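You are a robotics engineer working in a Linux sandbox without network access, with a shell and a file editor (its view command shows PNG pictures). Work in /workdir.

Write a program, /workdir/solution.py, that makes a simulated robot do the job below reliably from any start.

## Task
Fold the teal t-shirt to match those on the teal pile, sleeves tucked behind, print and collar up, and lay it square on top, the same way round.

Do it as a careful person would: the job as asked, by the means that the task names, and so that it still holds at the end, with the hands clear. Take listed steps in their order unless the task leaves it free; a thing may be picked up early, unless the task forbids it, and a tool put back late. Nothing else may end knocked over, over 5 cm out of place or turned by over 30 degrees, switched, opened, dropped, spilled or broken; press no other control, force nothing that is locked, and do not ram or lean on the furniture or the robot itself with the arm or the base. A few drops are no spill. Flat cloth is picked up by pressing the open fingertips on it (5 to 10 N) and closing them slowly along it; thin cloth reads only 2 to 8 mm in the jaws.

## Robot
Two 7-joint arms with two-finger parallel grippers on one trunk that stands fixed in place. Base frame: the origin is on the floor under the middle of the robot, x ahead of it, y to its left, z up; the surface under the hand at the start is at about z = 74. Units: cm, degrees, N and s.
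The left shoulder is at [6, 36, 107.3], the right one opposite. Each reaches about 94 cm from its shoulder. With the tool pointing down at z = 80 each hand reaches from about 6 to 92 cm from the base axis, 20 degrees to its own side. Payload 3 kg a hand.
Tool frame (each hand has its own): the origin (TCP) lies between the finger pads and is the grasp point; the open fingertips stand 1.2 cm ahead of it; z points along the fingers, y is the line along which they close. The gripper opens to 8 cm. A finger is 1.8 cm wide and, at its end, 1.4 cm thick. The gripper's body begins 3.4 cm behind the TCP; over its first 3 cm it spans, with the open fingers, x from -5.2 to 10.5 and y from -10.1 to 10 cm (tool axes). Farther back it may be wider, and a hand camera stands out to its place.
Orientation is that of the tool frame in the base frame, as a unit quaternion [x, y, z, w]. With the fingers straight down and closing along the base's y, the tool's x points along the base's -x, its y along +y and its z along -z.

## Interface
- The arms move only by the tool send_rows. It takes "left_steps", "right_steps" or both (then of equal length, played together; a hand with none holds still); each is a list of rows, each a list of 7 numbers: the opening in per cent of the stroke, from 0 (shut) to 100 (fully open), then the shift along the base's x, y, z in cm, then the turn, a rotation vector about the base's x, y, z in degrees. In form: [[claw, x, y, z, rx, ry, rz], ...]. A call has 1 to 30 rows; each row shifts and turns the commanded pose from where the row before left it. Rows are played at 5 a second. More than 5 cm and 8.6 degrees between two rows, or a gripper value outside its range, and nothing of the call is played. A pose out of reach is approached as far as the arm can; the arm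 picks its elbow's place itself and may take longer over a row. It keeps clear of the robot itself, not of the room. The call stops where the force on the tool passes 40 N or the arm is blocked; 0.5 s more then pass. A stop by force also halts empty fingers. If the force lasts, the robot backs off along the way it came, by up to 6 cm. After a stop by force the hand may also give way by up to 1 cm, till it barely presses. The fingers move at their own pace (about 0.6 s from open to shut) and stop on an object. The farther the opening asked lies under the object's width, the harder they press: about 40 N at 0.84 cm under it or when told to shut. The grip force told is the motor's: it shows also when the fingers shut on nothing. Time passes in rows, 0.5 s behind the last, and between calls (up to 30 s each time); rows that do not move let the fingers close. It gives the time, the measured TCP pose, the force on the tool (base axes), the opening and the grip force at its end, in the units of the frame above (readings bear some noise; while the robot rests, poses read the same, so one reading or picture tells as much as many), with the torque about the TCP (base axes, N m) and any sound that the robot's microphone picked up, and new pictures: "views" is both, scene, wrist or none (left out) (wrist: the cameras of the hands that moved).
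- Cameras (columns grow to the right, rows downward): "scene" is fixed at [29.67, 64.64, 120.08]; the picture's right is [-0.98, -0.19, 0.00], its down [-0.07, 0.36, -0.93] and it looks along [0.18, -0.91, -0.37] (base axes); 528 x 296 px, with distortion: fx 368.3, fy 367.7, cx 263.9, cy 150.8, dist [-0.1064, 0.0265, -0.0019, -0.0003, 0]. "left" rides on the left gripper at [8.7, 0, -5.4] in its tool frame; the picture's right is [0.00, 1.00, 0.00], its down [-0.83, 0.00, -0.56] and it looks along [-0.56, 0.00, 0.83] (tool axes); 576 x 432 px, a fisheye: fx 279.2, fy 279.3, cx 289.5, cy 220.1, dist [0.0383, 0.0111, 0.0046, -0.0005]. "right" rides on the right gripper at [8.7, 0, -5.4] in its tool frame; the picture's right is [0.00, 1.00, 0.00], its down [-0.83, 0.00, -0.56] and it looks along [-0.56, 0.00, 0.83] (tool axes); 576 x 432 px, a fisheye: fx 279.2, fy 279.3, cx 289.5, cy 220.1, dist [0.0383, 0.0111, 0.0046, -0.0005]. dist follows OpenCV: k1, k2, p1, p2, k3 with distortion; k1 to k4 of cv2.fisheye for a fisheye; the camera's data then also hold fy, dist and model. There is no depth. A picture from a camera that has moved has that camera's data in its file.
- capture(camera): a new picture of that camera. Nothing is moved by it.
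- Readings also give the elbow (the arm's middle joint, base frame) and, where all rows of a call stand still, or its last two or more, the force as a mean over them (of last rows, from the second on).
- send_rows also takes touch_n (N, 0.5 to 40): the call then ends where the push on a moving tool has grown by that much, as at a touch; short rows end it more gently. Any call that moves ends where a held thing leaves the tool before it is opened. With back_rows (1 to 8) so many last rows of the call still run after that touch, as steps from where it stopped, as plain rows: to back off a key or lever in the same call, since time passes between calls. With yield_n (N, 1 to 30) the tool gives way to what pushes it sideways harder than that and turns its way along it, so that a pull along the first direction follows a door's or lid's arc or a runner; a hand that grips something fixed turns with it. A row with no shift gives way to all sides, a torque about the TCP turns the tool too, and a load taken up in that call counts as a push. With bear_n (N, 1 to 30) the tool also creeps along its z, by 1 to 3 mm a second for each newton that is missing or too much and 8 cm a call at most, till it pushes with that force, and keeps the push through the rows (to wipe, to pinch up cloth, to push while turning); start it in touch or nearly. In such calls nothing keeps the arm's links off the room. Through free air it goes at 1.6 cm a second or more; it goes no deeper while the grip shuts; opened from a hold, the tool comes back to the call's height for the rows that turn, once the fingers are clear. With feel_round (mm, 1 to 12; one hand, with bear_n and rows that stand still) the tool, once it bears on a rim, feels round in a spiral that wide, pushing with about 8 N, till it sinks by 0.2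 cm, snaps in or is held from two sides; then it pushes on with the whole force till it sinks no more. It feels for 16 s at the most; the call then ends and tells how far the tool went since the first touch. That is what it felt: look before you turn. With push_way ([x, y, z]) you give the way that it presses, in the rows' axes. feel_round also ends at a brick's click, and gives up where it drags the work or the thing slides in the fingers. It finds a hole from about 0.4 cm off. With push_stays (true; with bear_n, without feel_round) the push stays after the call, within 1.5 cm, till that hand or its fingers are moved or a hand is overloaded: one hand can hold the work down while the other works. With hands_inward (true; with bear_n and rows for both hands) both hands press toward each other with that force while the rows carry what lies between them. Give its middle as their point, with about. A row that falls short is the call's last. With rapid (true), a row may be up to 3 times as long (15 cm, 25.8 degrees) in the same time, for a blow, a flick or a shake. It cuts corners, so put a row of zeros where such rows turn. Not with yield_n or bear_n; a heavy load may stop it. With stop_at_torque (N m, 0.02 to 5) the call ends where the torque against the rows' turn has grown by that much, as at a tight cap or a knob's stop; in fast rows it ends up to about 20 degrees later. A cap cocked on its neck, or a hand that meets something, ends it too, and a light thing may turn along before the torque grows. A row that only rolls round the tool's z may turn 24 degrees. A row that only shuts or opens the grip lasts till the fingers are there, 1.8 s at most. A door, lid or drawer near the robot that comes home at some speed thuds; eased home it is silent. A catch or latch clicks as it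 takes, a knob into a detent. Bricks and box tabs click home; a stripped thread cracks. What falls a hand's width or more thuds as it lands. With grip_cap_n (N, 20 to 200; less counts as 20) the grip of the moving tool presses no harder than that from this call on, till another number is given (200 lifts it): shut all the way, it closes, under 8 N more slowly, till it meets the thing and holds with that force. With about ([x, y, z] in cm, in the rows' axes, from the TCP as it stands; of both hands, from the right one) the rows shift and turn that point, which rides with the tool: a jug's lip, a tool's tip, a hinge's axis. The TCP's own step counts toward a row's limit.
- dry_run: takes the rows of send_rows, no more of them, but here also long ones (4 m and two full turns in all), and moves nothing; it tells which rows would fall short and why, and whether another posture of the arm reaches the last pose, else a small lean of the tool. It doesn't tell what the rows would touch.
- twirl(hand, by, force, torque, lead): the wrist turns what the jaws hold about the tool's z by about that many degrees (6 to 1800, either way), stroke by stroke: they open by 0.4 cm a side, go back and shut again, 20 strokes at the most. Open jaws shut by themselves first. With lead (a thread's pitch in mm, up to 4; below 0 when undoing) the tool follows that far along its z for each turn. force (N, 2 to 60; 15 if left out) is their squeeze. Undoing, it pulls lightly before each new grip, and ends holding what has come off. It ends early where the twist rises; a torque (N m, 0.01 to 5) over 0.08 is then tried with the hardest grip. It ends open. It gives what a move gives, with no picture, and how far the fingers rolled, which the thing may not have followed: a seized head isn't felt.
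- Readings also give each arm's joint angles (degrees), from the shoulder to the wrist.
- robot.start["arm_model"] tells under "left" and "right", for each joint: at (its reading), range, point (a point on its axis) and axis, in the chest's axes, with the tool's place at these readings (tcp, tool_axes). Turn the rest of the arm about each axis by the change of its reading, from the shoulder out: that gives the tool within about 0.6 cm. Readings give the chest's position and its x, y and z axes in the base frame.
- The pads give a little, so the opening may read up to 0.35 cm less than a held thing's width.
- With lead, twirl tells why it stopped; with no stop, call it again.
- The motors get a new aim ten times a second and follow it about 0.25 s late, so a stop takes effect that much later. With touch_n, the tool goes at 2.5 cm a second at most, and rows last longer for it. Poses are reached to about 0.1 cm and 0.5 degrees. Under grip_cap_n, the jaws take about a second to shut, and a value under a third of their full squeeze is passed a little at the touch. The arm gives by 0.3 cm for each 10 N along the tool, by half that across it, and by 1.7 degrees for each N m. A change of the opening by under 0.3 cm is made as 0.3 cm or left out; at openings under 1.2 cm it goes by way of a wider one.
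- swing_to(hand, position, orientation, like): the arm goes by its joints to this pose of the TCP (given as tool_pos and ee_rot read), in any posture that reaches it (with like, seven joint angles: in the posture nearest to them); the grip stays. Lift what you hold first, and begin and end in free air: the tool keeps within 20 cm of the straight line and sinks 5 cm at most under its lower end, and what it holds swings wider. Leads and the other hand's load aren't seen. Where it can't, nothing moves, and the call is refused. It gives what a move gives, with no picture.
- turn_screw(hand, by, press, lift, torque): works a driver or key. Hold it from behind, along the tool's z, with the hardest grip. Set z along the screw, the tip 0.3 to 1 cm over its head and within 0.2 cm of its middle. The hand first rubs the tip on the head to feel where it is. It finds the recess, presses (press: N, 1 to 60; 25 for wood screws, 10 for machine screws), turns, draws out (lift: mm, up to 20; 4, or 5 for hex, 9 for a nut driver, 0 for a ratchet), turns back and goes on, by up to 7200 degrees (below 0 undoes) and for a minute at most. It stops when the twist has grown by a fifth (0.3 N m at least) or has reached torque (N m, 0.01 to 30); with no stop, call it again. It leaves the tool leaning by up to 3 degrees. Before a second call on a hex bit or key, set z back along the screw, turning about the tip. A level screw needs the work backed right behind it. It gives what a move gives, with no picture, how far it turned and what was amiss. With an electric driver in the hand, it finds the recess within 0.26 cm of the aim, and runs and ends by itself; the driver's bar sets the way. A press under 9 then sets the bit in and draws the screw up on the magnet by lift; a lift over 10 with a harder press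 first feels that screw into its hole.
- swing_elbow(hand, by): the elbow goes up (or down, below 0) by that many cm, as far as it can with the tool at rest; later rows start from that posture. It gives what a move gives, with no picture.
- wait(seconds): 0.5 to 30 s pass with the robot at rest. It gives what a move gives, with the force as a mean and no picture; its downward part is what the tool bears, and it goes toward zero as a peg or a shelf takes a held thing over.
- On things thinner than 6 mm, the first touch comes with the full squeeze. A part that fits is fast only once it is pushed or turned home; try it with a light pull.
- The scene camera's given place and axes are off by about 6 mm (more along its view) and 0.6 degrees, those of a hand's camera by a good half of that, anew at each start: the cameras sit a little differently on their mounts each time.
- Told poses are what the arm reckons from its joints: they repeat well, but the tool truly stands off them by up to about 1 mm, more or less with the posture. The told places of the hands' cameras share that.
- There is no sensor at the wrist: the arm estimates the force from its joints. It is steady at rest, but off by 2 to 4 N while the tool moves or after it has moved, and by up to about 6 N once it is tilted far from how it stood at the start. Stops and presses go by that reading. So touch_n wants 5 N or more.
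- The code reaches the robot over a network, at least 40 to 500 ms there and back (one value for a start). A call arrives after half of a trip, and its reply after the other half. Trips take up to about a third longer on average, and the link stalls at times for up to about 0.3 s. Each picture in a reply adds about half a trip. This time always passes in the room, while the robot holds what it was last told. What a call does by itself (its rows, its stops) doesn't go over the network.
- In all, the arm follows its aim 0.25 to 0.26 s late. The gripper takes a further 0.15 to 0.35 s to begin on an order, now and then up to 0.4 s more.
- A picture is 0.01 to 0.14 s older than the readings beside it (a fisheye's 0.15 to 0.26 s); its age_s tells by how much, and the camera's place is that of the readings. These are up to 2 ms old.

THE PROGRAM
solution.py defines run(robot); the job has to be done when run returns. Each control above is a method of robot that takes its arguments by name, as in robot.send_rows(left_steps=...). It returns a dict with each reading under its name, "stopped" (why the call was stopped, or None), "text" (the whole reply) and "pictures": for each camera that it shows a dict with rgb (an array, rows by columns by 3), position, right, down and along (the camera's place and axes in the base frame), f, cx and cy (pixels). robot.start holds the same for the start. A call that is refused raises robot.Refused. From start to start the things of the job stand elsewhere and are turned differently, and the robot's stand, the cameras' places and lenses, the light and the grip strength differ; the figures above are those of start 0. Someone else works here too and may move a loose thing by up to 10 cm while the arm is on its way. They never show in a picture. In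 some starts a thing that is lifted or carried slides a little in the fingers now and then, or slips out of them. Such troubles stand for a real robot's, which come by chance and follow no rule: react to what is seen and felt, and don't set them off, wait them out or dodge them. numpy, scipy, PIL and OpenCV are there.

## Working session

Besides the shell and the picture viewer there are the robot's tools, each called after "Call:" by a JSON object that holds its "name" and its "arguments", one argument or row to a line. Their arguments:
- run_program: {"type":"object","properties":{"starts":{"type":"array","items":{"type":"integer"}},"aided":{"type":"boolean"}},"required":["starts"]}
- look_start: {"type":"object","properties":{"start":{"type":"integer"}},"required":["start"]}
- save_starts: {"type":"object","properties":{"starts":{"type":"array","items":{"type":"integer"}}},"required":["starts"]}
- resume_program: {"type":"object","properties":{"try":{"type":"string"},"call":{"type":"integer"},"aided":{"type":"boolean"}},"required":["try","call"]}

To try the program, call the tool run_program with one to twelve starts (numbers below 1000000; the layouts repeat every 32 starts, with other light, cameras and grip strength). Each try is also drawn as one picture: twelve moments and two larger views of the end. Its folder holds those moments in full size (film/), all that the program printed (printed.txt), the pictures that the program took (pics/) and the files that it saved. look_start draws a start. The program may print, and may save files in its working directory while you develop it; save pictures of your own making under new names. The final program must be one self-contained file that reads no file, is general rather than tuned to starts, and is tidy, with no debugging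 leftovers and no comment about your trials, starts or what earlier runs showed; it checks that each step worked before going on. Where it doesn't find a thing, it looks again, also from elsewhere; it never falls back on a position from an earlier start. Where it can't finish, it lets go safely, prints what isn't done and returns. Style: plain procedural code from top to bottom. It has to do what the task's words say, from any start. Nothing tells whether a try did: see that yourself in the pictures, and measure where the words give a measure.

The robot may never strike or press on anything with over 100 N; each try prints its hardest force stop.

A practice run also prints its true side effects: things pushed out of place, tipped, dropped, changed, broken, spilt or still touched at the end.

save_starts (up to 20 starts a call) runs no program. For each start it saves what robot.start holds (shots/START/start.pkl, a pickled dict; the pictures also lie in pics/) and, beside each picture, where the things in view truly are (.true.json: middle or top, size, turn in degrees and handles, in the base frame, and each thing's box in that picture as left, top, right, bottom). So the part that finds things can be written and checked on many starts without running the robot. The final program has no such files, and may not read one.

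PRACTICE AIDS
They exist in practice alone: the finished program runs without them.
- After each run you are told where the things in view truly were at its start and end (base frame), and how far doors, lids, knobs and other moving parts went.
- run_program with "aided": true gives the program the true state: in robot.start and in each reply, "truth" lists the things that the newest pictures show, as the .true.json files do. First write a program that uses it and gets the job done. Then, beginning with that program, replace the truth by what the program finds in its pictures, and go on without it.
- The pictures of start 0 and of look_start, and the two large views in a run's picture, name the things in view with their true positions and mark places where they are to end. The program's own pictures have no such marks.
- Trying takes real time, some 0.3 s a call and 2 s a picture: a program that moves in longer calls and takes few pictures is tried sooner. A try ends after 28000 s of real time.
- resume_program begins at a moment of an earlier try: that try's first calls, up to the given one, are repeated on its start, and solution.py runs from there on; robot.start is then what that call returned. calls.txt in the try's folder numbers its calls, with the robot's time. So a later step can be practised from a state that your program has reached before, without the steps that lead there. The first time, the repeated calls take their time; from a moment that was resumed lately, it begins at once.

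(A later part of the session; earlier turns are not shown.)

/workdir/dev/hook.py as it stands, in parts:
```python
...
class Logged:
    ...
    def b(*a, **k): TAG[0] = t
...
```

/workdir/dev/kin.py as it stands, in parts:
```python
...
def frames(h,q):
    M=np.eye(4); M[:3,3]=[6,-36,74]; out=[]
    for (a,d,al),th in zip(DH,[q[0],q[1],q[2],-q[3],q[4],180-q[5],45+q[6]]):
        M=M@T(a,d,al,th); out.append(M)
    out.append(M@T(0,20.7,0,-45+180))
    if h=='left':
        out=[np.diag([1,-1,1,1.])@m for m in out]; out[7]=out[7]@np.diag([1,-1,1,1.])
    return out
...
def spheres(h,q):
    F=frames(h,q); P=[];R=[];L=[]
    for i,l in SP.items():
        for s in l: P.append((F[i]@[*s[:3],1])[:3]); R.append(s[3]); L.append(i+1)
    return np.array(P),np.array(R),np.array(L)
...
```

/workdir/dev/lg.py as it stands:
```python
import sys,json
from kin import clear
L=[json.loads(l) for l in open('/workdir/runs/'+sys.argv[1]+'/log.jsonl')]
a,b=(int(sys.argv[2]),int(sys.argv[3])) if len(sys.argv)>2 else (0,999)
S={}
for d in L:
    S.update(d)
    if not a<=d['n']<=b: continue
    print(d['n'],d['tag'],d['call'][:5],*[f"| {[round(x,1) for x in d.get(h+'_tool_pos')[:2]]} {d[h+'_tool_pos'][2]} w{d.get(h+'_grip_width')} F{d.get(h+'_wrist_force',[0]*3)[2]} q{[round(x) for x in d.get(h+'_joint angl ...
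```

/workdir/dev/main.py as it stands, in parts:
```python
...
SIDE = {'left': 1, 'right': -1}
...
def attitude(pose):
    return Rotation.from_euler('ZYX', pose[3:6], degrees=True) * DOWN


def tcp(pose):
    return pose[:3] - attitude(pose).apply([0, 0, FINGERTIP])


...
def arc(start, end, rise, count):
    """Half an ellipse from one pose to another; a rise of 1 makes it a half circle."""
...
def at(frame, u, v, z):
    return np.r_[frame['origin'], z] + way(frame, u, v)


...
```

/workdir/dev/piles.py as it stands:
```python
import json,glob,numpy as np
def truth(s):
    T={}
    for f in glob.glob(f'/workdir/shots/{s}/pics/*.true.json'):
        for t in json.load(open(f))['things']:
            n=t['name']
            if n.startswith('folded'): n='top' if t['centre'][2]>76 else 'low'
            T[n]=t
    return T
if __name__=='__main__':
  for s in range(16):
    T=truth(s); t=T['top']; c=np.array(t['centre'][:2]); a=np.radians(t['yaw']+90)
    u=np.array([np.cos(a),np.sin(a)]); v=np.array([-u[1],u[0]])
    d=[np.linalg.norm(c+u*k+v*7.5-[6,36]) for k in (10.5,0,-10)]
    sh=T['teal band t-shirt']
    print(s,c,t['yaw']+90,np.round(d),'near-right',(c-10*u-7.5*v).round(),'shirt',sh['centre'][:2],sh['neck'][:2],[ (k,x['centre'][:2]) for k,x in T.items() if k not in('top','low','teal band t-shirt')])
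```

```bash
cd /workdir/dev; python3 lg.py 011_start4 | cut -c1-260; echo; python3 lg.py 011_start8 18 40| cut -c1-260; cat kin.py; cat t_k2.py
```

```text
0 start start | [45.1,26.4] 105.45 w8.0 F0.0 q[6,-24,8,146,4,58,11] | [64.4,-19.8] 97.31 w8.0 F0.0 q[11,16,4,112,-2,52,17] 26.8 8 5 ymin -49 
1 case1 send_ | [46.1,15.6] 116.46 w8.0 F-1.2 q[10,-14,14,118,8,86,21] | [50.8,-29.0] 112.22 w8.0 F-0.6 q[7,-12,1,122,2,81,7] 23.8 8 5 ymin -49 
2 case1 send_ | [46.3,12.1] 120.23 w8.0 F1.1 q[11,-8,15,106,9,95,26] | [46.3,-31.9] 117.2 w8.0 F-2.0 q[6,-18,0,121,1,92,5] 23.1 5 5 ymin -49 
3 half swing | [47.2,30.6] 86.66 w8.0 F-0.5 q[65,16,-65,144,55,56,30] | [46.3,-31.9] 117.16 w8.0 F0.3 q[6,-18,0,121,1,92,5] 41.5 3 5 ymin -49 
4 half swing | [47.2,30.7] 86.67 w8.0 F-0.5 q[65,16,-65,144,55,56,30] | [38.5,1.9] 86.64 w8.0 F-1.1 q[48,12,8,140,97,7,67] 15.3 8 8 ymin -47 
5 half send_ | [41.8,25.0] 76.55 w3.52 F-0.9 q[64,30,-50,149,88,52,11] | [37.1,9.6] 76.61 w3.45 F-0.5 q[71,36,-9,119,133,6,41] 1.2 8 8 ymin -44 
6 half send_ | [37.4,26.2] 77.64 w3.52 F-1.9 q[68,23,-54,157,88,48,8] | [32.6,10.9] 77.6 w3.45 F-1.4 q[79,34,-12,120,141,4,39] 1.1 8 8 ymin -43 
7 half send_ | [41.1,25.2] 85.96 w3.52 F-1.8 q[74,-3,-64,158,53,34,36] | [36.2,9.8] 86.02 w3.45 F-1.0 q[47,23,19,125,111,-7,57] 1.2 8 8 ymin -47 
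8 half send_ | [50.8,22.2] 90.79 w3.52 F-1.6 q[73,12,-65,139,55,53,42] | [46.1,6.8] 90.76 w3.45 F-1.4 q[-1,43,63,109,120,-30,21] 1.2 8 8 ymin -49 
9 half send_ | [62.0,18.7] 89.69 w3.52 F-2.0 q[57,35,-52,114,64,68,43] | [55.5,3.9] 90.51 w3.45 F-0.2 q[6,46,40,85,164,-33,-30] 1.5 8 8 ymin -49  right hand out of reach, approached as far as the arm can: row 6 (row 6: joint 5, 6 at its end (1 is at the should
10 half send_ | [63.7,18.2] 89.01 w3.52 F-0.8 q[54,38,-51,110,65,70,44] | [55.9,3.8] 90.32 w3.45 F-1.5 q[6,46,40,84,163,-33,-30] 2.3 8 8 ymin -49  right hand out of reach, approached as far as the arm can: row 1 (row 1: joint 5, 6 at its end (1 is at the shoul

18 twist send_ | [46.2,12.0] 120.22 w8.01 F-0.8 q[17,-8,10,106,8,95,26] | [59.6,-0.0] 77.9 w7.95 F1.7 q[32,42,2,104,-2,34,-135] 11.4 8 5 ymin -48 
19 twist send_ | [46.2,12.0] 120.21 w8.01 F-1.1 q[17,-8,10,106,8,95,26] | [59.5,-0.1] 77.86 w7.95 F0.8 q[32,41,2,104,-2,34,-135] 11.3 8 5 ymin -48 
20 twist send_ | [46.2,12.0] 120.21 w8.01 F-1.1 q[17,-8,10,106,8,95,26] | [59.6,-0.0] 77.82 w7.95 F0.6 q[32,42,2,104,-2,34,-135] 11.3 8 5 ymin -48 
21 twist send_ | [46.2,12.0] 120.2 w8.01 F-1.0 q[17,-8,10,106,8,95,26] | [57.8,-1.3] 77.86 w7.95 F0.4 q[40,39,-6,110,8,32,-100] 11.2 8 5 ymin -48 
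22 twist send_ | [46.3,12.0] 120.2 w8.01 F-0.7 q[17,-8,10,106,8,95,26] | [55.9,-2.4] 77.87 w7.95 F0.7 q[48,37,-13,114,16,30,-65] 11.5 8 5 ymin -47 
23 twist send_ | [46.3,12.0] 120.2 w8.01 F-0.6 q[17,-8,10,106,8,95,26] | [54.1,-3.6] 77.73 w7.95 F0.0 q[57,36,-21,118,26,30,-31] 12.0 8 5 ymin -46 
24 twist send_ | [46.2,12.0] 120.21 w8.01 F-0.4 q[17,-8,10,106,8,95,26] | [52.3,-4.8] 77.87 w7.95 F-0.4 q[66,37,-30,122,35,30,4] 12.8 8 5 ymin -45 
25 twist send_ | [46.3,12.0] 120.2 w8.01 F-0.1 q[17,-8,10,106,8,95,26] | [52.0,-5.0] 77.88 w7.95 F0.3 q[67,36,-30,123,36,30,9] 12.9 8 5 ymin -45 
26 twist send_ | [46.2,12.1] 120.21 w8.01 F-1.0 q[17,-8,10,106,8,95,26] | [51.4,-7.6] 94.33 w7.95 F-1.5 q[79,12,-48,128,14,46,22] 7.4 8 6 ymin -43 
27 twist send_ | [46.2,12.0] 120.2 w8.01 F0.2 q[17,-8,10,106,8,95,26] | [48.1,-23.9] 109.57 w7.95 F-0.5 q[71,-23,-51,128,-14,77,29] 17.0 8 8 ymin -56 
28 twist send_ | [46.3,12.0] 120.2 w8.01 F1.1 q[17,-8,10,106,8,95,26] | [46.9,-29.9] 115.26 w7.95 F-0.7 q[68,-30,-50,123,-17,91,26] 21.5 8 8 ymin -59 stopped in row 3 (right hand): the arm was blocked (forearm on something outside); the com the right forearm l
import numpy as np
from scipy.spatial.transform import Rotation as Rot
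DH=[(0,33.3,0),(0,0,-90),(0,31.6,90),(8.25,0,90),(-8.25,38.4,-90),(0,0,90),(8.8,0,90)]
def T(a,d,al,th):
    al,th=np.radians([al,th]); ca,sa,c,s=np.cos(al),np.sin(al),np.cos(th),np.sin(th)
    return np.array([[c,-s,0,a],[s*ca,c*ca,-sa,-d*sa],[s*sa,c*sa,ca,d*ca],[0,0,0,1]])
def frames(h,q):
    M=np.eye(4); M[:3,3]=[6,-36,74]; out=[]
    for (a,d,al),th in zip(DH,[q[0],q[1],q[2],-q[3],q[4],180-q[5],45+q[6]]):
        M=M@T(a,d,al,th); out.append(M)
    out.append(M@T(0,20.7,0,-45+180))
    if h=='left':
        out=[np.diag([1,-1,1,1.])@m for m in out]; out[7]=out[7]@np.diag([1,-1,1,1.])
    return out
LIM=np.array([[-164.0, 164.0], [-99.0, 99.0], [-164.0, 164.0], [6.0, 174.0], [-164.0, 164.0], [-33.0, 179.0], [-209.0, 119.0]])
def ik(h,p,R,q0=None,q3=None):
    q=np.array([15,10,5,130,0,40,15.] if q0 is None else q0,float)
    def err(q):
        F=frames(h,q)[7]
        return np.r_[p-F[:3,3],20*(R*Rot.from_matrix(F[:3,:3]).inv()).as_rotvec()]
    for it in range(80):
        e=err(q)
        if np.linalg.norm(e)<0.02: break
        J=np.array([(e-err(q+0.1*d))/0.1 for d in np.eye(7)]).T
        dq=J.T@np.linalg.solve(J@J.T+1e-4*np.eye(6),e)
        N=np.eye(7)-np.linalg.pinv(J)@J
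        dq+=N@(np.eye(7)[2]*(5-q[2])*0.2)*(it<20)
        q=np.clip(q+dq*min(1,15/abs(dq).max()),LIM[:,0],LIM[:,1])
    return q,np.linalg.norm(err(q))
SP={0:[(0,-8,0,5.5),(0,-3,0,6),(0,0,-12,6),(0,0,-17,6)],
1:[(0,0,3,5.8),(0,0,8,5.5),(0,-12,0,5.8),(0,-17,0,5.8)],
2:[(0,0,-6,5.5),(0,0,-10,6),(8,6,0,5.5),(8,2,0,5.5)],
3:[(0,0,2,5.5),(0,0,6,5.5),(-8,9.5,0,5.8),(-8,6,0,5.5)],
4:[(0,3,0,5),(0,8.2,0,5),(0,0,-22,5.7),(0,5.2,-18,4.3),(0,8,-14,3.2),(0,8.5,-11,3.2),(0,9,-8,3.2),(0,9.5,-5,3.4),(0,-0.9,0,5)],
5:[(8.7,3.7,0,4.6),(8.7,0,0,4.6),(8.7,-1.5,0,4.6),(4.4,0,0,4.7)],
6:[(0,0,7,4.5),(2,4,8,2.6),(4,2,8,2.6),(4,6,8.5,2.2),(6,4,8.5,2.2)],
7:[(0,y,z,3.0) for y in (-7.3,-3.6,0,3.6,7.3) for z in (-6.4,-8.5)]+[(8.7,0,-5.4,2.6),(5,0,-9,1.5)]}
def spheres(h,q):
    F=frames(h,q); P=[];R=[];L=[]
    for i,l in SP.items():
        for s in l: P.append((F[i]@[*s[:3],1])[:3]); R.append(s[3]); L.append(i+1)
    return np.array(P),np.array(R),np.array(L)
def clear(ql,qr):
    a,ra,la=spheres('left',ql); b,rb,lb=spheres('right',qr)
    D=np.linalg.norm(a[:,None]-b[None],axis=2)-ra[:,None]-rb[None]
    i,j=np.unravel_index(D.argmin(),D.shape)
    return float(round(D[i,j],1)),int(la[i]),int(lb[j]),'ymin %.0f'%(b[:,1]-rb).min(),'xmax %.0f'%max((a[:,0]+ra).max(),(b[:,0]+rb).max())
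if __name__=='__main__':
    for h,q in (('left',[19.1,22.0,36.7,166.2,38.4,-13.7,-71.6]),('right',[42.0,22.2,20.8,155.7,47.9,-4.4,-80.5]),('left',[13.9,-10.3,5.5,133.8,1.3,56.6,18.7])):
        F=frames(h,q); print(F[7][:3,3].round(1),Rot.from_matrix(F[7][:3,:3]).as_quat().round(3),F[3][:3,3].round(1),F[4][:3,3].round(1),F[4][:3,1].round(2))
    print(clear([19.1,22.0,36.7,166.2,38.4,-13.7,-71.6],[42.0,22.2,20.8,155.7,47.9,-4.4,-80.5]))
    print(clear([39.3,16.5,5.2,110.6,-3.4,63.3,46.0],[-79.0,36.7,101.4,147.6,-33.7,48.8,50.6]))
from kin import *
from c2 import attitude,tcp
import sys
def ik6(h,p,R,q):
    q=q.copy(); idx=[0,1,3,4,5,6]
    for it in range(40):
        F=frames(h,q); T=F[7]
        e=np.r_[p-T[:3,3],20*(R*Rot.from_matrix(T[:3,:3]).inv()).as_rotvec()]
        if np.linalg.norm(e)<0.02: return q
        sg=np.array([1,1,1,-1,1,-1,1])*(-1 if h=='left' else 1)
        J=np.array([np.r_[np.cross(F[i][:3,2],T[:3,3]-F[i][:3,3]),20*F[i][:3,2]]*sg[i] for i in idx]).T*np.pi/180
        dq=J.T@np.linalg.solve(J@J.T+1e-5*np.eye(6),e)
        q[idx]+=dq*min(1,20/abs(dq).max())
    return None
def family(h,P):
    out=[]; p,R=tcp(P),attitude(P)
    sg=1 if h=='right' else -1
    for q3 in range(-60,91,15):
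        for q5 in (0,70,130,-70):
            az=np.degrees(np.arctan2(sg*(p[1]+36*sg),p[0]-6))
            q=ik6(h,p,R,np.array([az-q3*.8,25,q3,145,q5,15,az-sg*P[3]-q5*.7]))
            if q is not None and (q>LIM[:,0]+3).all() and (q<LIM[:,1]-2).all() and q[1]>0 and not any(abs(q-o).max()<1 for o in out): out.append(q)
    return out
def best(name,c,ang,z,L,R_,hv=7.6):
    a=np.radians(ang); v=np.array([-np.sin(a),np.cos(a),0]); c=np.array([*c,z])
    A=family('left',np.r_[c+v*hv,ang+L[0],L[1:],0]); B=family('right',np.r_[c-v*hv,ang+R_[0],R_[1:],0])
    if not A or not B: print(name,'none',len(A),len(B)); return
    SA=[spheres('left',q) for q in A]; SB=[spheres('right',q) for q in B]
    def cl(a,b):
        D=np.linalg.norm(a[0][:,None]-b[0][None],axis=2)-a[1][:,None]-b[1][None]
        D[np.ix_(a[2]==8,b[2]==8)]=99
        return D.min()
    M=np.array([[cl(a,b) if (b[0][:,1]-b[1]).min()>-52 else -9 for b in SB] for a in SA]); i,j=np.unravel_index(M.argmax(),M.shape)
    print(name,c[:2],ang,'best %.1f med %.1f'%(M.max(),np.median(M[M>-9])),A[i].round().astype(int),B[j].round().astype(int))
if __name__=='__main__':
  for nm,L,R_ in (('out16',(-90,-16,5),(90,-16,-5)),('out20',(-90,-20,5),(90,-20,-5)),('L18R+28',(-90,-18,5),(-90,28,5)),('in30',(90,30,-5),(-90,30,5))):
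    for c,ang in (((27,5),0),((33,5),-12),((38,15),-17),((30,-1),10)):
        best(nm,c,ang,74.5,L,R_)
```

```bash
cd /workdir/dev; time python3 t_k2.py; python3 lg.py 011_start8 0 17| cut -c1-200; python3 piles.py | head -40
```

```text
out16 [27.  5.] 0 best 14.4 med 6.6 [ -24   34   45  155 -136   13   60] [ 64  27 -15 159 -32 -25  -7]
out16 [33.  5.] -12 best 14.4 med 7.4 [ 20  27   0 157 -54 -19 -28] [ -10   39   45  143 -114   18   60]
out16 [38. 15.] -17 best 14.4 med 8.5 [  15   32  -15  141 -104  -26    2] [  1  47  45 128 -96  24  51]
out16 [30. -1.] 10 best 14.4 med 6.9 [ 61  27 -15 163 -24 -28  -8] [ -24   40   45  148 -114   13   26]
out20 [27.  5.] 0 best 16.4 med 9.6 [ -24   35   45  153 -149   11   73] [ 25  32  30 161  12 -29 -53]
out20 [33.  5.] -12 best 16.4 med 10.5 [ -37   44   45  148 -110   10    8] [ 24  32  30 157  21 -27 -51]
out20 [38. 15.] -17 best 16.4 med 11.4 [  13   34  -15  140 -103  -30   -1] [ 47  35  15 137  35 -14 -50]
out20 [30. -1.] 10 best 16.4 med 7.2 [ -14   36   45  148 -136   16   78] [ 16  28  15 162 -26 -23 -45]
L18R+28 [27.  5.] 0 best 8.7 med 3.5 [ -24   35   45  154 -142   12   65] [ 94  25 -30 148 138  25  25]
L18R+28 [33.  5.] -12 best 8.7 med 4.8 [ -4  29  30 163 -11 -16 -69] [ 91  28 -30 144 141  22  31]
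L18R+28 [38. 15.] -17 best 8.7 med 4.7 [-75  65  60 151 -94  36 -39] [ 94  39 -30 126 128  16  57]
L18R+28 [30. -1.] 10 best 8.7 med 8.7 [   7   29   30  144 -144    7   97] [-16  41  45 164   3 -26  98]
in30 [27.  5.] 0 best 11.5 med 10.2 [ 63  16 -15 160 139  30   3] [ 59  22   0 146 147  20   4]
in30 [33.  5.] -12 best 11.5 med 9.4 [  5  23  30 149 110  16   2] [ 54  24   0 141 155  17   4]
in30 [38. 15.] -17 best 11.5 med 9.3 [ 32  21 -15 150  86  35  10] [128  65 -60 133 130  43  82]
in30 [30. -1.] 10 best 11.5 med 10.2 [ 71  21 -15 151 151  24   9] [-18  43  45 164  -1 -27  98]
0 start start | [58.4,19.9] 102.84 w8.01 F0.0 q[12,2,5,122,0,55,17] | [47.7,-20.4] 102.22 w8.01 F0.0 q[11,-14,9,142,3,52,18] 21.9 8 8 ymin -49 
1 case3 send_ | [46.3,12.0] 120.21 w8.01 F-1.2 q[17,-8,10,106,8,95,26] | [46.3,-32.0] 117.13 w8.01 F-1.1 q[6,-18,-1,121,1,92,5] 23.4 8 8 ymin -49 
2 half swing | [40.0,19.3] 86.64 w8.01 F-0.8 q[13,-2,7,157,61,35,46] | [46.3,-32.0] 117.14 w8.01 F-0.7 q[6,-18,-1,121,1,92,5] 38.8 5 8 ymin -49 
3 half swing | [40.0,19.3] 86.64 w8.01 F-1.6 q[13,-2,7,157,61,35,46] | [34.8,-10.4] 86.62 w8.01 F0.1 q[52,-2,-6,159,97,16,52] 15.2 8 8 ymin -46 
4 half send_ | [35.3,13.0] 76.63 w3.56 F-0.7 q[22,18,14,151,108,22,10] | [32.5,-2.8] 76.65 w3.53 F0.9 q[66,23,-11,142,142,18,18] 1.2 8 8 ymin -45 
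5 half send_ | [33.5,13.4] 77.67 w3.56 F-0.2 q[23,15,15,154,109,22,10] | [30.7,-2.5] 77.71 w3.53 F0.0 q[68,20,-10,144,145,17,17] 1.3 8 8 ymin -45 
6 half send_ | [37.4,12.7] 86.03 w3.56 F-0.9 q[21,-1,15,158,79,26,43] | [34.6,-3.1] 86.07 w3.53 F-0.7 q[59,6,-3,148,114,9,45] 1.2 8 8 ymin -46 
7 half send_ | [47.3,10.9] 90.79 w3.56 F-0.6 q[16,4,11,144,55,33,60] | [44.6,-5.1] 90.85 w3.53 F0.6 q[50,4,-9,145,73,17,74] 1.3 8 8 ymin -47 
8 half send_ | [59.0,8.9] 89.73 w3.56 F-1.0 q[15,21,7,121,44,39,67] | [56.2,-7.0] 89.83 w3.53 F0.4 q[45,17,-16,128,65,29,73] 1.4 8 8 ymin -47 
9 half send_ | [67.2,7.4] 83.54 w3.56 F-0.5 q[15,39,6,100,40,43,69] | [64.5,-8.5] 83.53 w3.53 F0.6 q[37,34,-16,111,66,36,70] 1.4 8 8 ymin -48 
10 half send_ | [69.0,7.2] 77.69 w3.56 F0.2 q[15,49,6,92,40,41,68] | [66.3,-8.8] 77.65 w3.53 F1.2 q[35,44,-14,104,71,36,66] 1.4 8 8 ymin -48 
11 half send_ | [70.2,6.9] 79.6 w2.55 F-1.9 q[15,48,5,90,38,44,70] | [67.6,-9.1] 79.61 w2.55 F-0.5 q[35,43,-16,103,68,38,68] 1.2 8 8 ymin -48 
12 half send_ | [70.2,7.0] 80.66 w2.55 F-1.4 q[15,47,5,91,39,44,70] | [67.5,-8.9] 80.65 w2.55 F-0.7 q[35,41,-16,103,67,38,69] 1.2 8 8 ymin -48 
13 half send_ | [67.1,11.7] 93.25 w8.01 F-0.9 q[13,30,3,97,28,60,64] | [65.0,-13.7] 93.13 w7.95 F-0.2 q[35,25,-22,108,45,55,66] 10.0 8 8 ymin -48 
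14 half send_ | [60.8,16.9] 98.15 w8.01 F0.8 q[12,18,3,107,13,69,42] | [59.7,-18.9] 98.25 w7.95 F0.4 q[37,16,-25,112,22,67,41] 19.3 5 5 ymin -48 
15 half send_ | [54.2,22.4] 103.15 w8.01 F-0.4 q[11,0,4,123,3,67,13] | [54.2,-24.4] 103.14 w7.95 F-0.5 q[37,-1,-24,124,2,66,12] 24.7 5 5 ymin -48 
16 half send_ | [46.2,12.0] 120.18 w8.01 F-2.1 q[17,-8,10,106,8,95,26] | [46.2,-31.9] 117.17 w7.95 F-1.4 q[35,-21,-26,121,-6,92,13] 23.4 8 8 ymin -53 
17 twist swing | [46.2,12.0] 120.21 w8.01 F-0.9 q[17,-8,10,106,8,95,26] | [59.5,-0.1] 90.78 w7.95 F0.2 q[32,28,2,105,-2,47,-135] 6.1 8 5 ymin -48 
0 [ 47.7 -47.4] 18.0 [88. 86. 85.] near-right [ 41. -58.] shirt [52.3, 1.8] [72.4, 4.8] [('cleaning caddy', [45.5, 44.0])]
1 [ 50.7 -40.5] 25.0 [83. 81. 81.] near-right [ 45. -52.] shirt [57.4, 4.4] [77.6, 2.2] [('cleaning caddy', [45.5, 49.0])]
2 [ 44.  -42.3] -7.0 [87. 81. 75.] near-right [ 33. -49.] shirt [54.9, 1.9] [74.9, -1.2] [('cleaning caddy', [45.6, 49.0])]
3 [ 43.5 -38.2] -13.0 [85. 78. 71.] near-right [ 32. -43.] shirt [53.7, 6.5] [73.3, 11.6] [('cleaning caddy', [45.5, 49.0])]
4 [ 51.9 -34.7] -16.0 [88. 80. 72.] near-right [ 40. -39.] shirt [59.2, 11.0] [78.5, 5.0] [('cleaning caddy', [50.5, 54.0])]
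5 [ 40.5 -34.1] -2.0 [78. 72. 67.] near-right [ 30. -41.] shirt [55.9, 3.4] [75.5, 8.4] [('cleaning caddy', [45.6, 49.0])]
6 [ 52.2 -35.4] 6.0 [84. 78. 74.] near-right [ 43. -44.] shirt [48.8, 5.6] [69.1, 5.0] [('cleaning caddy', [45.5, 54.0])]
7 [ 43.4 -36.1] -9.0 [82. 75. 69.] near-right [ 32. -42.] shirt [55.0, 4.9] [75.1, 2.0] [('cleaning caddy', [45.5, 49.0])]
8 [ 42.8 -37. ] -24.0 [86. 77. 69.] near-right [ 31. -40.] shirt [54.3, 1.5] [74.3, -2.0] [('cleaning caddy', [45.6, 49.0])]
9 [ 39.2 -33.1] 7.0 [74. 70. 67.] near-right [ 30. -42.] shirt [50.8, -2.1] [71.1, -2.5] [('cleaning caddy', [45.5, 49.0])]
10 [ 38.8 -37. ] 4.0 [78. 73. 70.] near-right [ 29. -45.] shirt [53.9, 6.6] [73.7, 2.3] [('cleaning caddy', [45.5, 49.0])]
11 [ 43.8 -38. ] 8.0 [80. 76. 73.] near-right [ 35. -47.] shirt [52.3, 6.1] [72.6, 7.0] [('cleaning caddy', [45.5, 49.0])]
12 [ 43.9 -39.9] 11.0 [81. 78. 75.] near-right [ 36. -49.] shirt [48.7, 5.1] [69.0, 5.7] [('cleaning caddy', [45.5, 49.0])]
13 [ 52.  -49.9] 10.0 [94. 90. 87.] near-right [ 43. -59.] shirt [53.0, 0.6] [73.3, 0.3] [('cleaning caddy', [50.6, 44.0])]
14 [ 39.3 -38.9] 9.0 [78. 75. 73.] near-right [ 31. -48.] shirt [51.4, 3.6] [71.7, 4.3] [('cleaning caddy', [45.5, 49.0])]
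15 [ 44.1 -34.3] -9.0 [81. 74. 68.] near-right [ 33. -40.] shirt [52.6, 9.0] [72.8, 11.1] [('cleaning caddy', [45.6, 54.0])]
real	0m6.315s
user	0m6.298s
sys	0m0.032s
```

```bash
cd /workdir/dev; cat > sim.py <<'E'
from kin import *
import main as M
from main import attitude,tcp
SG=np.array([1,1,1,-1,1,-1,1])
def jac(h,q):
    F=frames(h,q); T=F[7]; sg=SG*(-1 if h=='left' else 1)
    return T,np.array([np.r_[np.cross(F[i][:3,2],T[:3,3]-F[i][:3,3]),20*F[i][:3,2]]*sg[i] for i in range(7)]).T*np.pi/180
def track(h,q,P,n=4,like=None):
    p,R=tcp(P),attitude(P).as_matrix(); q=np.array(q,float)
    for it in range(n):
        T,J=jac(h,q); e=np.r_[p-T[:3,3],20*Rot.from_matrix(R@T[:3,:3].T).as_rotvec()]
        if np.linalg.norm(e)<0.02 and like is None: break
        Ji=J.T@np.linalg.inv(J@J.T+1e-5*np.eye(6)); dq=Ji@e
        if like is not None and it<n-4: dq+=(np.eye(7)-Ji@J)@(like-q)*0.5
        q=q+dq*min(1,20/abs(dq).max())
    return q,np.linalg.norm(e)
def follow(h,q,A,B,n):
    for k in range(1,n+1): q,e=track(h,q,A+(B-A)*k/n)
    return q
if __name__=='__main__':
    print(follow('right',[33,44,3,98,-4,37,-135],np.r_[59.8,3.3,76.7,173.5,0,0,8],np.r_[52,-6,76.7,0,0,0,8],30).round(), '[65,35,-29,124,36,29,8]')
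    for h,q,y,ref in (('right',[79,34,-12,120,141,4,39],-107,'[47,23,19,125,111,-7,57] [-1,43,63,109,120,-30,21]'),):
        T=frames(h,q)[7]; A=np.r_[T[:3,3]+1.2*T[:3,2],y,30,0,0]; e=A+np.r_[36*np.cos(np.radians(-17)),36*np.sin(np.radians(-17)),0,0,0,0,0]
        for k,P in enumerate(M.arc(A,e,0.75,28)):
            q,_=track(h,q,P)
            if k%6==5: print(q.round())
        print(ref)
E
python3 sim.py
```

```text
[ 65.  35. -29. 124.  36.  29.   9.] [65,35,-29,124,36,29,8]
[ 48.  20.  16. 131.  91.  -0.  77.]
[ 45.  16.   5. 131.  61.  11.  99.]
[ 38.  24.  -0. 118.  55.  21.  96.]
[ 32.  39.  -1. 103.  55.  24.  90.]
[47,23,19,125,111,-7,57] [-1,43,63,109,120,-30,21]
```

```bash
cd /workdir/dev; cat > t_k3.py <<'E'
from sim import *
import itertools,sys
from multiprocessing import Pool
CASES=[(25.6,4.5,2),(37.1,18,-17),(33.5,-2.5,14.5),(31.5,5.5,-10),(27,-3,3),(30,13,-14),(25,8,-8),(36,8,5),(27,-4,15)]
def path(h,case,yaw,pitch,like):
    x,y,a=case; f=dict(origin=np.array([x,y]),angle=a); s=M.SIDE[h]
    P0=np.r_[M.at(f,6,s*14.4,85.6),a+yaw,pitch,0,0]; P1=np.r_[M.at(f,-1,s*7.4,74.5),a+yaw,pitch,0,0]; P2=np.r_[M.at(f,39,s*7.4,76.6),a+yaw,pitch,0,0]
    q,e=track(h,like,P0,40,np.array(like,float))
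    if e>0.1: return None
    q0=q; q=follow(h,q,P0,P1,6); Q=[q]
    for k,P in enumerate(M.arc(P1,P2,0.75,14)):
        q,e=track(h,q,P)
        Q.append(q)
    return np.array([q0]+Q)
def margin(Q): return np.minimum(Q-LIM[:,0],LIM[:,1]-Q).min(0)
def cl(ql,qr):
    a=spheres('left',ql); b=spheres('right',qr)
    D=np.linalg.norm(a[0][:,None]-b[0][None],axis=2)-a[1][:,None]-b[1][None]
    m=np.ix_(a[2]==8,b[2]==8); hh=D[m].min(); D[m]=99
    return D.min(),hh,(b[0][:,1]-b[1]).min()
def ev(cfg):
    out=[]
    for c in CASES:
        L=path('left',c,*cfg[0]); R=path('right',c,*cfg[1])
        if L is None or R is None: out.append('none'); continue
        C=np.array([cl(a,b) for a,b in zip(L[1::2],R[1::2])]).min(0)
        out.append('%s arm%.1f hand%.1f y%.0f | L m%s R m%s | %s %s'%(c,*C,margin(L)[3:].round().astype(int),margin(R)[3:].round().astype(int),L[1].round().astype(int),R[1].round().astype(int)))
    return cfg,out
IN=[50,15,0,148,120,25,15]
if __name__=='__main__':
    OUT=lambda q3,q1=40:[q1,20,q3,150,0,0,-50]
    cfgs=[((-90,-14,OUT(0)),(90,-14,OUT(0))),((-90,-14,OUT(-15,55)),(90,-14,OUT(-15,55))),((-90,-12,OUT(-30,70)),(90,-12,OUT(-30,70))),((90,30,IN),(90,-12,OUT(-15,55)))]
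    for cfg,out in Pool(4).map(ev,cfgs):
        print(cfg); print('\n'.join(out))
E
nproc; time python3 t_k3.py
```

```text
2
((-90, -14, [40, 20, 0, 150, 0, 0, -50]), (90, -14, [40, 20, 0, 150, 0, 0, -50]))
(25.6, 4.5, 2) arm-1.8 hand12.5 y-48 | L m[ -4 109   4 101] R m[ 9 53 35 75] | [ 177  -35 -127  170   37  -29  -81] [  64   23    5  145  111    4 -134]
(37.1, 18, -17) arm4.1 hand12.5 y-49 | L m[14 95 47 56] R m[ 29 146  33 147] | [  20   18    2  156   69   14 -153] [ 55  33   6 133  15   0 -29]
(33.5, -2.5, 14.5) arm-7.0 hand12.5 y-49 | L m[ 9 54 33 85] R m[19 89 39 76] | [  59   25    3  142  110    2 -124] [  31   22   16  150   75    6 -133]
(31.5, 5.5, -10) arm-4.7 hand12.5 y-48 | L m[13 68 43 63] R m[12 57 29 85] | [  45   19    4  153   96   10 -146] [  52   27   13  140  107   -2 -124]
(27, -3, 3) arm-7.1 hand12.5 y-47 | L m[ 6 50 37 77] R m[ 3 51 42 67] | [  71   22   -3  147  114    6 -132] [  82   20  -21  155  113   15 -142]
(30, 13, -14) arm0.4 hand12.5 y-48 | L m[ 6 66 47 48] R m[ 16 123  25 132] | [  53   16  -13  160   98   16 -161] [ 53  29  16 144  40  -8 -50]
(25, 8, -8) arm-7.3 hand12.5 y-48 | L m[ -1  46 -44 -37] R m[ 7 48 28 86] | [ 156  -50 -114  168   61  -37 -126] [  71   26    4  140  116    0 -123]
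(36, 8, 5) arm0.1 hand12.5 y-49 | L m[11 61 43 67] R m[ 29 122  33 123] | [  49   20   -4  152  103   11 -142] [ 33  28  20 143  42   0 -86]
(27, -4, 15) arm-3.4 hand12.5 y-48 | L m[ 0 49 38 99] R m[10 62 43 59] | [ 106   27  -30  148  115   13 -110] [  56   18    0  155  102   11 -150]
((-90, -14, [55, 20, -15, 150, 0, 0, -50]), (90, -14, [55, 20, -15, 150, 0, 0, -50]))
(25.6, 4.5, 2) arm-3.4 hand12.5 y-47 | L m[ -4 105   6  99] R m[ 9 56 41 82] | [ 181  -32 -131  171   31  -27  -74] [  82   23  -12  147  108   10 -127]
(37.1, 18, -17) arm2.5 hand12.5 y-48 | L m[14 90 51 53] R m[ 30 134  34 143] | [  34   18  -11  155   74   18 -156] [ 60  34   3 132  30   1 -40]
(33.5, -2.5, 14.5) arm-5.1 hand12.5 y-48 | L m[ 8 57 40 93] R m[19 83 44 73] | [  77   25  -14  144  107    9 -116] [  47   21    1  149   81   11 -136]
(31.5, 5.5, -10) arm-3.9 hand12.5 y-48 | L m[13 67 47 64] R m[11 61 37 93] | [  62   20  -12  153   97   15 -145] [  69   25   -3  142  103    5 -116]
(27, -3, 3) arm-7.2 hand12.5 y-47 | L m[ 5 54 42 86] R m[ 3 53 41 80] | [  95   24  -25  149  110   14 -123] [ 121   32  -54  158  111   32 -129]
(30, 13, -14) arm-0.5 hand12.5 y-47 | L m[ 5 65 47 51] R m[ 16 102  26 126] | [  77   19  -35  160   99   23 -158] [ 56  30  16 141  62  -7 -69]
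(25, 8, -8) arm-3.1 hand12.5 y-46 | L m[ -3 111   9  96] R m[ 7 54 37 97] | [ 168  -32 -127  173   33  -24  -95] [  89   26  -12  143  110    6 -112]
(36, 8, 5) arm-1.3 hand12.5 y-48 | L m[10 61 46 70] R m[ 29 105  37 110] | [  69   22  -23  152  103   17 -139] [ 44  28  12 140  59   4 -99]
(27, -4, 15) arm4.3 hand12.5 y-47 | L m[ -1 121  11 147] R m[10 62 46 62] | [ 209  -29 -144  160   37  -22  -51] [  76   19  -18  155  102   16 -147]
((-90, -12, [70, 20, -30, 150, 0, 0, -50]), (90, -12, [70, 20, -30, 150, 0, 0, -50]))
(25.6, 4.5, 2) arm-5.3 hand12.0 y-46 | L m[ -4 106   9 101] R m[ 8 63 44 92] | [ 187  -28 -136  171   28  -24  -69] [  98   25  -26  148  101   14 -117]
(37.1, 18, -17) arm0.4 hand12.0 y-48 | L m[14 88 52 54] R m[ 31 125  39 142] | [  46   20  -21  155   76   19 -155] [ 68  34  -4 130  39   6 -46]
(33.5, -2.5, 14.5) arm-4.3 hand12.0 y-48 | L m[  8  64  43 103] R m[20 83 47 76] | [  89   27  -25  146  100   13 -106] [  60   22  -10  149   81   14 -133]
(31.5, 5.5, -10) arm-4.0 hand12.0 y-47 | L m[13 69 48 69] R m[ 11  69  41 104] | [  80   22  -28  154   95   19 -140] [  82   26  -15  144   95    9 -105]
(27, -3, 3) arm-5.7 hand12.0 y-49 | L m[ 5 59 44 95] R m[  3 105  15 102] | [ 109   28  -37  150  105   19 -114] [ 187  -27 -136  167   33  -18  -79]
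(30, 13, -14) arm-1.8 hand12.0 y-47 | L m[  1 108  22  92] R m[ 17 100  33 127] | [ 162  -23 -136  171   22  -11 -103] [ 70  29   3 140  64   0 -68]
(25, 8, -8) arm-4.5 hand12.0 y-45 | L m[ -3 109  11  97] R m[  6  64  40 108] | [ 175  -28 -133  174   27  -22  -86] [  98   26  -20  144  100    9 -101]
(36, 8, 5) arm-3.0 hand12.0 y-48 | L m[10 63 47 77] R m[ 30 102  42 110] | [  88   26  -40  153  101   23 -132] [ 58  27  -1 139  62   9 -99]
(27, -4, 15) arm1.7 hand12.0 y-46 | L m[  0 132  16 146] R m[ 9 64 47 68] | [ 218  -25 -153  161   29  -17  -42] [  97   23  -37  156  100   22 -141]
((90, 30, [50, 15, 0, 148, 120, 25, 15]), (90, -12, [55, 20, -15, 150, 0, 0, -50]))
(25.6, 4.5, 2) arm1.6 hand6.8 y-47 | L m[ 0 26 52 52] R m[ 9 62 39 88] | [ 46  15   3 161 138  26   4] [  78   23   -7  147  102    7 -121]
(37.1, 18, -17) arm7.3 hand6.8 y-48 | L m[19 88 71 61] R m[ 30 138  37 146] | [ 33  20 -20 152  76  38  13] [ 62  33   1 131  25   4 -36]
(33.5, -2.5, 14.5) arm0.7 hand6.8 y-48 | L m[13 21 45 41] R m[19 88 42 78] | [ 55  22  -2 146 143  20  16] [  46   21    3  150   76    9 -131]
(31.5, 5.5, -10) arm3.4 hand6.8 y-47 | L m[15 58 60 53] R m[ 11  72  34 103] | [ 42  18  -3 154 106  28  15] [  63   25    3  143   92    1 -106]
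(27, -3, 3) arm0.7 hand6.8 y-46 | L m[10 24 48 45] R m[ 3 56 42 78] | [ 56  20   2 150 140  21  12] [ 104   24  -39  156  108   21 -131]
(30, 13, -14) arm6.1 hand6.8 y-47 | L m[ 8 68 63 60] R m[ 16 119  29 131] | [ 33  16  -7 161  96  31   8] [ 61  28   9 143  45  -4 -53]
(25, 8, -8) arm3.5 hand6.8 y-46 | L m[ 3 43 58 56] R m[  7  63  34 103] | [ 39  14   3 163 121  28   3] [  80   25   -3  143  101    2 -106]
(36, 8, 5) arm5.4 hand6.8 y-48 | L m[13 48 57 52] R m[ 29 115  38 119] | [ 40  18  -5 154 116  27  15] [ 46  27  10 141  49   5 -90]
(27, -4, 15) arm0.8 hand6.8 y-47 | L m[ 8  3 41 42] R m[10 65 45 65] | [ 60  21   1 148 161  19   6] [  74   19  -16  155   99   14 -144]
real	0m1.533s
user	0m2.625s
sys	0m0.055s
```

```bash
cd /workdir/dev; cat > t_k4.py <<'E'
from t_k3 import *
IN=[45,20,0,145,90,20,15]
cfgs=[((y,p,IN),(-y,p,IN)) for y,p in ((90,30),(75,28),(65,28),(55,28),(65,22))]
for cfg,out in Pool(2).map(ev,cfgs):
    print(cfg); print('\n'.join(out))
E
time python3 t_k4.py
```

```text
((90, 30, [45, 20, 0, 145, 90, 20, 15]), (-90, 30, [45, 20, 0, 145, 90, 20, 15]))
(25.6, 4.5, 2) arm6.4 hand1.1 y-49 | L m[ 0 26 52 52] R m[12 28 49 44] | [ 47  15   3 161 138  27   4] [ 55  21   4 149 136  21  13]
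(37.1, 18, -17) arm7.1 hand1.1 y-49 | L m[19 89 70 60] R m[34 30 30 17] | [ 28  20 -15 152  75  37  14] [ 65  36  -1 119 134   7  39]
(33.5, -2.5, 14.5) arm6.1 hand1.1 y-49 | L m[13 20 45 41] R m[21 67 61 48] | [ 53  22   0 145 144  19  15] [ 41  21  -2 149  97  28  21]
(31.5, 5.5, -10) arm6.1 hand1.1 y-49 | L m[15 58 60 53] R m[15 22 44 40] | [ 40  18  -2 154 106  28  15] [ 56  23   1 143 142  18  16]
(27, -3, 3) arm6.3 hand1.1 y-49 | L m[10 24 48 45] R m[ 7 36 54 51] | [ 55  20   3 150 140  21  11] [ 47  17   2 157 128  26   9]
(30, 13, -14) arm6.3 hand1.1 y-49 | L m[ 8 68 63 60] R m[23 12 34 27] | [ 32  16  -6 161  96  31   8] [ 66  29  -1 132 152  12  19]
(25, 8, -8) arm6.6 hand1.1 y-49 | L m[ 3 43 58 56] R m[13  9 41 39] | [ 41  14   1 163 121  29   4] [ 62  23   4 144 155  17   9]
(36, 8, 5) arm6.4 hand1.1 y-48 | L m[13 48 57 52] R m[30 58 53 36] | [ 38  18  -4 154 116  27  15] [ 49  27   2 136 106  20  32]
(27, -4, 15) arm6.3 hand1.1 y-49 | L m[ 8  2 41 42] R m[12 55 59 53] | [ 57  21   4 148 162  19   4] [ 43  17   1 157 109  27  12]
((75, 28, [45, 20, 0, 145, 90, 20, 15]), (-75, 28, [45, 20, 0, 145, 90, 20, 15]))
(25.6, 4.5, 2) arm3.8 hand0.7 y-49 | L m[ 2 44 55 57] R m[13 49 52 50] | [ 44  16   6 160 120  24   7] [ 52  21   8 149 115  20  18]
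(37.1, 18, -17) arm6.3 hand0.7 y-48 | L m[ 21 102  70  67] R m[33 58 41 30] | [ 30  20 -16 151  62  37  13] [ 58  35   6 123 106   9  49]
(33.5, -2.5, 14.5) arm3.3 hand0.7 y-49 | L m[13 41 49 46] R m[23 85 62 56] | [ 50  22   3 146 123  19  21] [ 41  21  -2 148  79  29  23]
(31.5, 5.5, -10) arm3.4 hand0.7 y-49 | L m[16 76 60 60] R m[15 44 49 45] | [ 39  18  -1 154  88  27  17] [ 52  23   5 143 120  18  23]
(27, -3, 3) arm3.7 hand0.7 y-49 | L m[10 44 51 50] R m[ 9 54 56 57] | [ 51  20   6 150 120  20  16] [ 44  17   5 156 110  24  12]
(30, 13, -14) arm4.3 hand0.7 y-49 | L m[10 84 63 67] R m[21 37 41 36] | [ 32  16  -5 160  80  30   9] [ 60  28   6 133 127  12  29]
(25, 8, -8) arm3.8 hand0.7 y-49 | L m[ 5 60 59 62] R m[11 32 45 44] | [ 39  14   4 162 104  26   6] [ 59  23   7 144 132  16  17]
(36, 8, 5) arm4.1 hand0.7 y-49 | L m[16 66 59 59] R m[33 78 56 42] | [ 36  19  -3 153  98  27  18] [ 48  27   2 137  86  23  37]
(27, -4, 15) arm3.5 hand0.7 y-49 | L m[ 6 24 46 45] R m[14 73 59 60] | [ 57  21   5 148 140  18  13] [ 41  17   3 156  91  26  15]
((65, 28, [45, 20, 0, 145, 90, 20, 15]), (-65, 28, [45, 20, 0, 145, 90, 20, 15]))
(25.6, 4.5, 2) arm2.0 hand1.3 y-49 | L m[ 4 56 57 62] R m[14 62 54 56] | [ 42  16   7 159 108  25   9] [ 50  21   9 149 102  21  20]
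(37.1, 18, -17) arm6.0 hand1.3 y-48 | L m[ 23 109  72  72] R m[33 71 46 38] | [ 31  21 -17 149  55  39  10] [ 56  34   6 124  93  13  51]
(33.5, -2.5, 14.5) arm1.9 hand1.3 y-49 | L m[14 54 53 53] R m[25 95 65 60] | [ 47  22   5 146 110  20  23] [ 42  22  -4 147  69  32  22]
(31.5, 5.5, -10) arm2.0 hand1.3 y-49 | L m[18 87 62 66] R m[16 57 52 52] | [ 39  19  -2 153  77  29  17] [ 50  23   6 144 107  20  25]
(27, -3, 3) arm1.7 hand1.3 y-49 | L m[12 57 54 56] R m[11 67 58 63] | [ 49  20   8 150 107  21  19] [ 42  17   6 156  97  25  13]
(30, 13, -14) arm3.1 hand1.3 y-49 | L m[12 94 64 73] R m[21 52 46 43] | [ 32  16  -5 159  70  31   9] [ 57  28   9 135 112  14  32]
(25, 8, -8) arm2.2 hand1.3 y-49 | L m[ 6 71 60 68] R m[12 46 49 50] | [ 38  15   4 162  93  27   7] [ 56  23   9 145 118  17  20]
(36, 8, 5) arm3.0 hand1.3 y-49 | L m[17 77 61 65] R m[20 88 60 42] | [ 36  19  -3 153  87  28  18] [ 48  27   0 136  76  27  36]
(27, -4, 15) arm1.7 hand1.3 y-49 | L m[ 6 38 50 51] R m[15 84 61 66] | [ 54  21   7 149 126  19  15] [ 41  18   3 155  80  28  15]
((55, 28, [45, 20, 0, 145, 90, 20, 15]), (-55, 28, [45, 20, 0, 145, 90, 20, 15]))
(25.6, 4.5, 2) arm0.3 hand2.1 y-48 | L m[ 6 68 58 68] R m[16 75 56 62] | [ 41  16   7 159  96  25  10] [ 48  21   9 149  89  23  22]
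(37.1, 18, -17) arm5.4 hand2.1 y-48 | L m[  2 117  73  70] R m[35 82 51 45] | [ 32  22 -18 148  47  40   8] [ 55  34   5 125  82  18  52]
(33.5, -2.5, 14.5) arm0.6 hand2.1 y-49 | L m[15 67 55 58] R m[ 27 104  67  65] | [ 45  22   5 146  97  22  25] [ 42  22  -5 145  60  34  21]
(31.5, 5.5, -10) arm0.7 hand2.1 y-49 | L m[20 97 64 72] R m[18 70 55 58] | [ 39  19  -3 152  67  31  17] [ 48  23   7 144  94  22  27]
(27, -3, 3) arm0.1 hand2.1 y-49 | L m[14 70 56 62] R m[13 78 59 69] | [ 47  20   8 150  94  23  20] [ 41  17   6 156  86  26  15]
(30, 13, -14) arm2.2 hand2.1 y-48 | L m[ 14 104  65  79] R m[22 66 49 49] | [ 33  16  -6 158  60  32   9] [ 54  28  10 136  98  16  35]
(25, 8, -8) arm0.5 hand2.1 y-49 | L m[ 8 83 60 74] R m[13 59 52 55] | [ 37  15   5 162  81  27   8] [ 53  23  11 145 105  19  23]
(36, 8, 5) arm1.8 hand2.1 y-49 | L m[19 88 63 71] R m[16 97 64 51] | [ 35  19  -4 152  76  30  18] [ 49  28  -2 135  67  31  35]
(27, -4, 15) arm-0.0 hand2.1 y-49 | L m[ 7 51 52 56] R m[17 95 62 72] | [ 52  21   9 149 113  20  18] [ 41  18   2 154  69  29  16]
((65, 22, [45, 20, 0, 145, 90, 20, 15]), (-65, 22, [45, 20, 0, 145, 90, 20, 15]))
(25.6, 4.5, 2) arm-2.0 hand-0.5 y-49 | L m[ 3 55 50 55] R m[13 66 47 48] | [ 42  16  12 158 109  17  12] [ 49  21  13 148  98  14  27]
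(37.1, 18, -17) arm4.7 hand-0.5 y-48 | L m[ 20 109  64  72] R m[33 87 44 28] | [ 32  19 -15 152  55  31  13] [ 60  34   3 126  77  11  69]
(33.5, -2.5, 14.5) arm-2.3 hand-0.5 y-49 | L m[13 60 46 43] R m[24 97 58 59] | [ 46  23   9 145 104  13  31] [ 43  21  -2 148  67  25  27]
(31.5, 5.5, -10) arm-1.9 hand-0.5 y-49 | L m[16 88 55 62] R m[15 64 45 42] | [ 39  18   2 154  76  22  22] [ 49  24  10 144 100  12  34]
(27, -3, 3) arm-2.7 hand-0.5 y-49 | L m[11 61 46 47] R m[ 9 67 50 56] | [ 48  21  12 149 103  13  25] [ 42  17  10 156  97  17  18]
(30, 13, -14) arm1.2 hand-0.5 y-48 | L m[10 93 56 69] R m[20 65 40 31] | [ 32  15  -1 160  71  23  12] [ 56  29  12 135  99   7  47]
(25, 8, -8) arm-1.6 hand-0.5 y-49 | L m[ 5 69 52 62] R m[11 52 42 39] | [ 37  15  10 162  95  19   9] [ 55  24  13 143 112   9  29]
(36, 8, 5) arm-0.5 hand-0.5 y-48 | L m[16 79 54 58] R m[28 95 55 44] | [ 35  19   1 153  85  21  23] [ 51  27   0 137  69  22  45]
(27, -4, 15) arm-2.9 hand-0.5 y-49 | L m[ 6 42 42 40] R m[14 85 53 62] | [ 54  22  11 147 122  11  22] [ 41  17   7 156  79  20  19]
real	0m1.911s
user	0m3.102s
sys	0m0.077s
```

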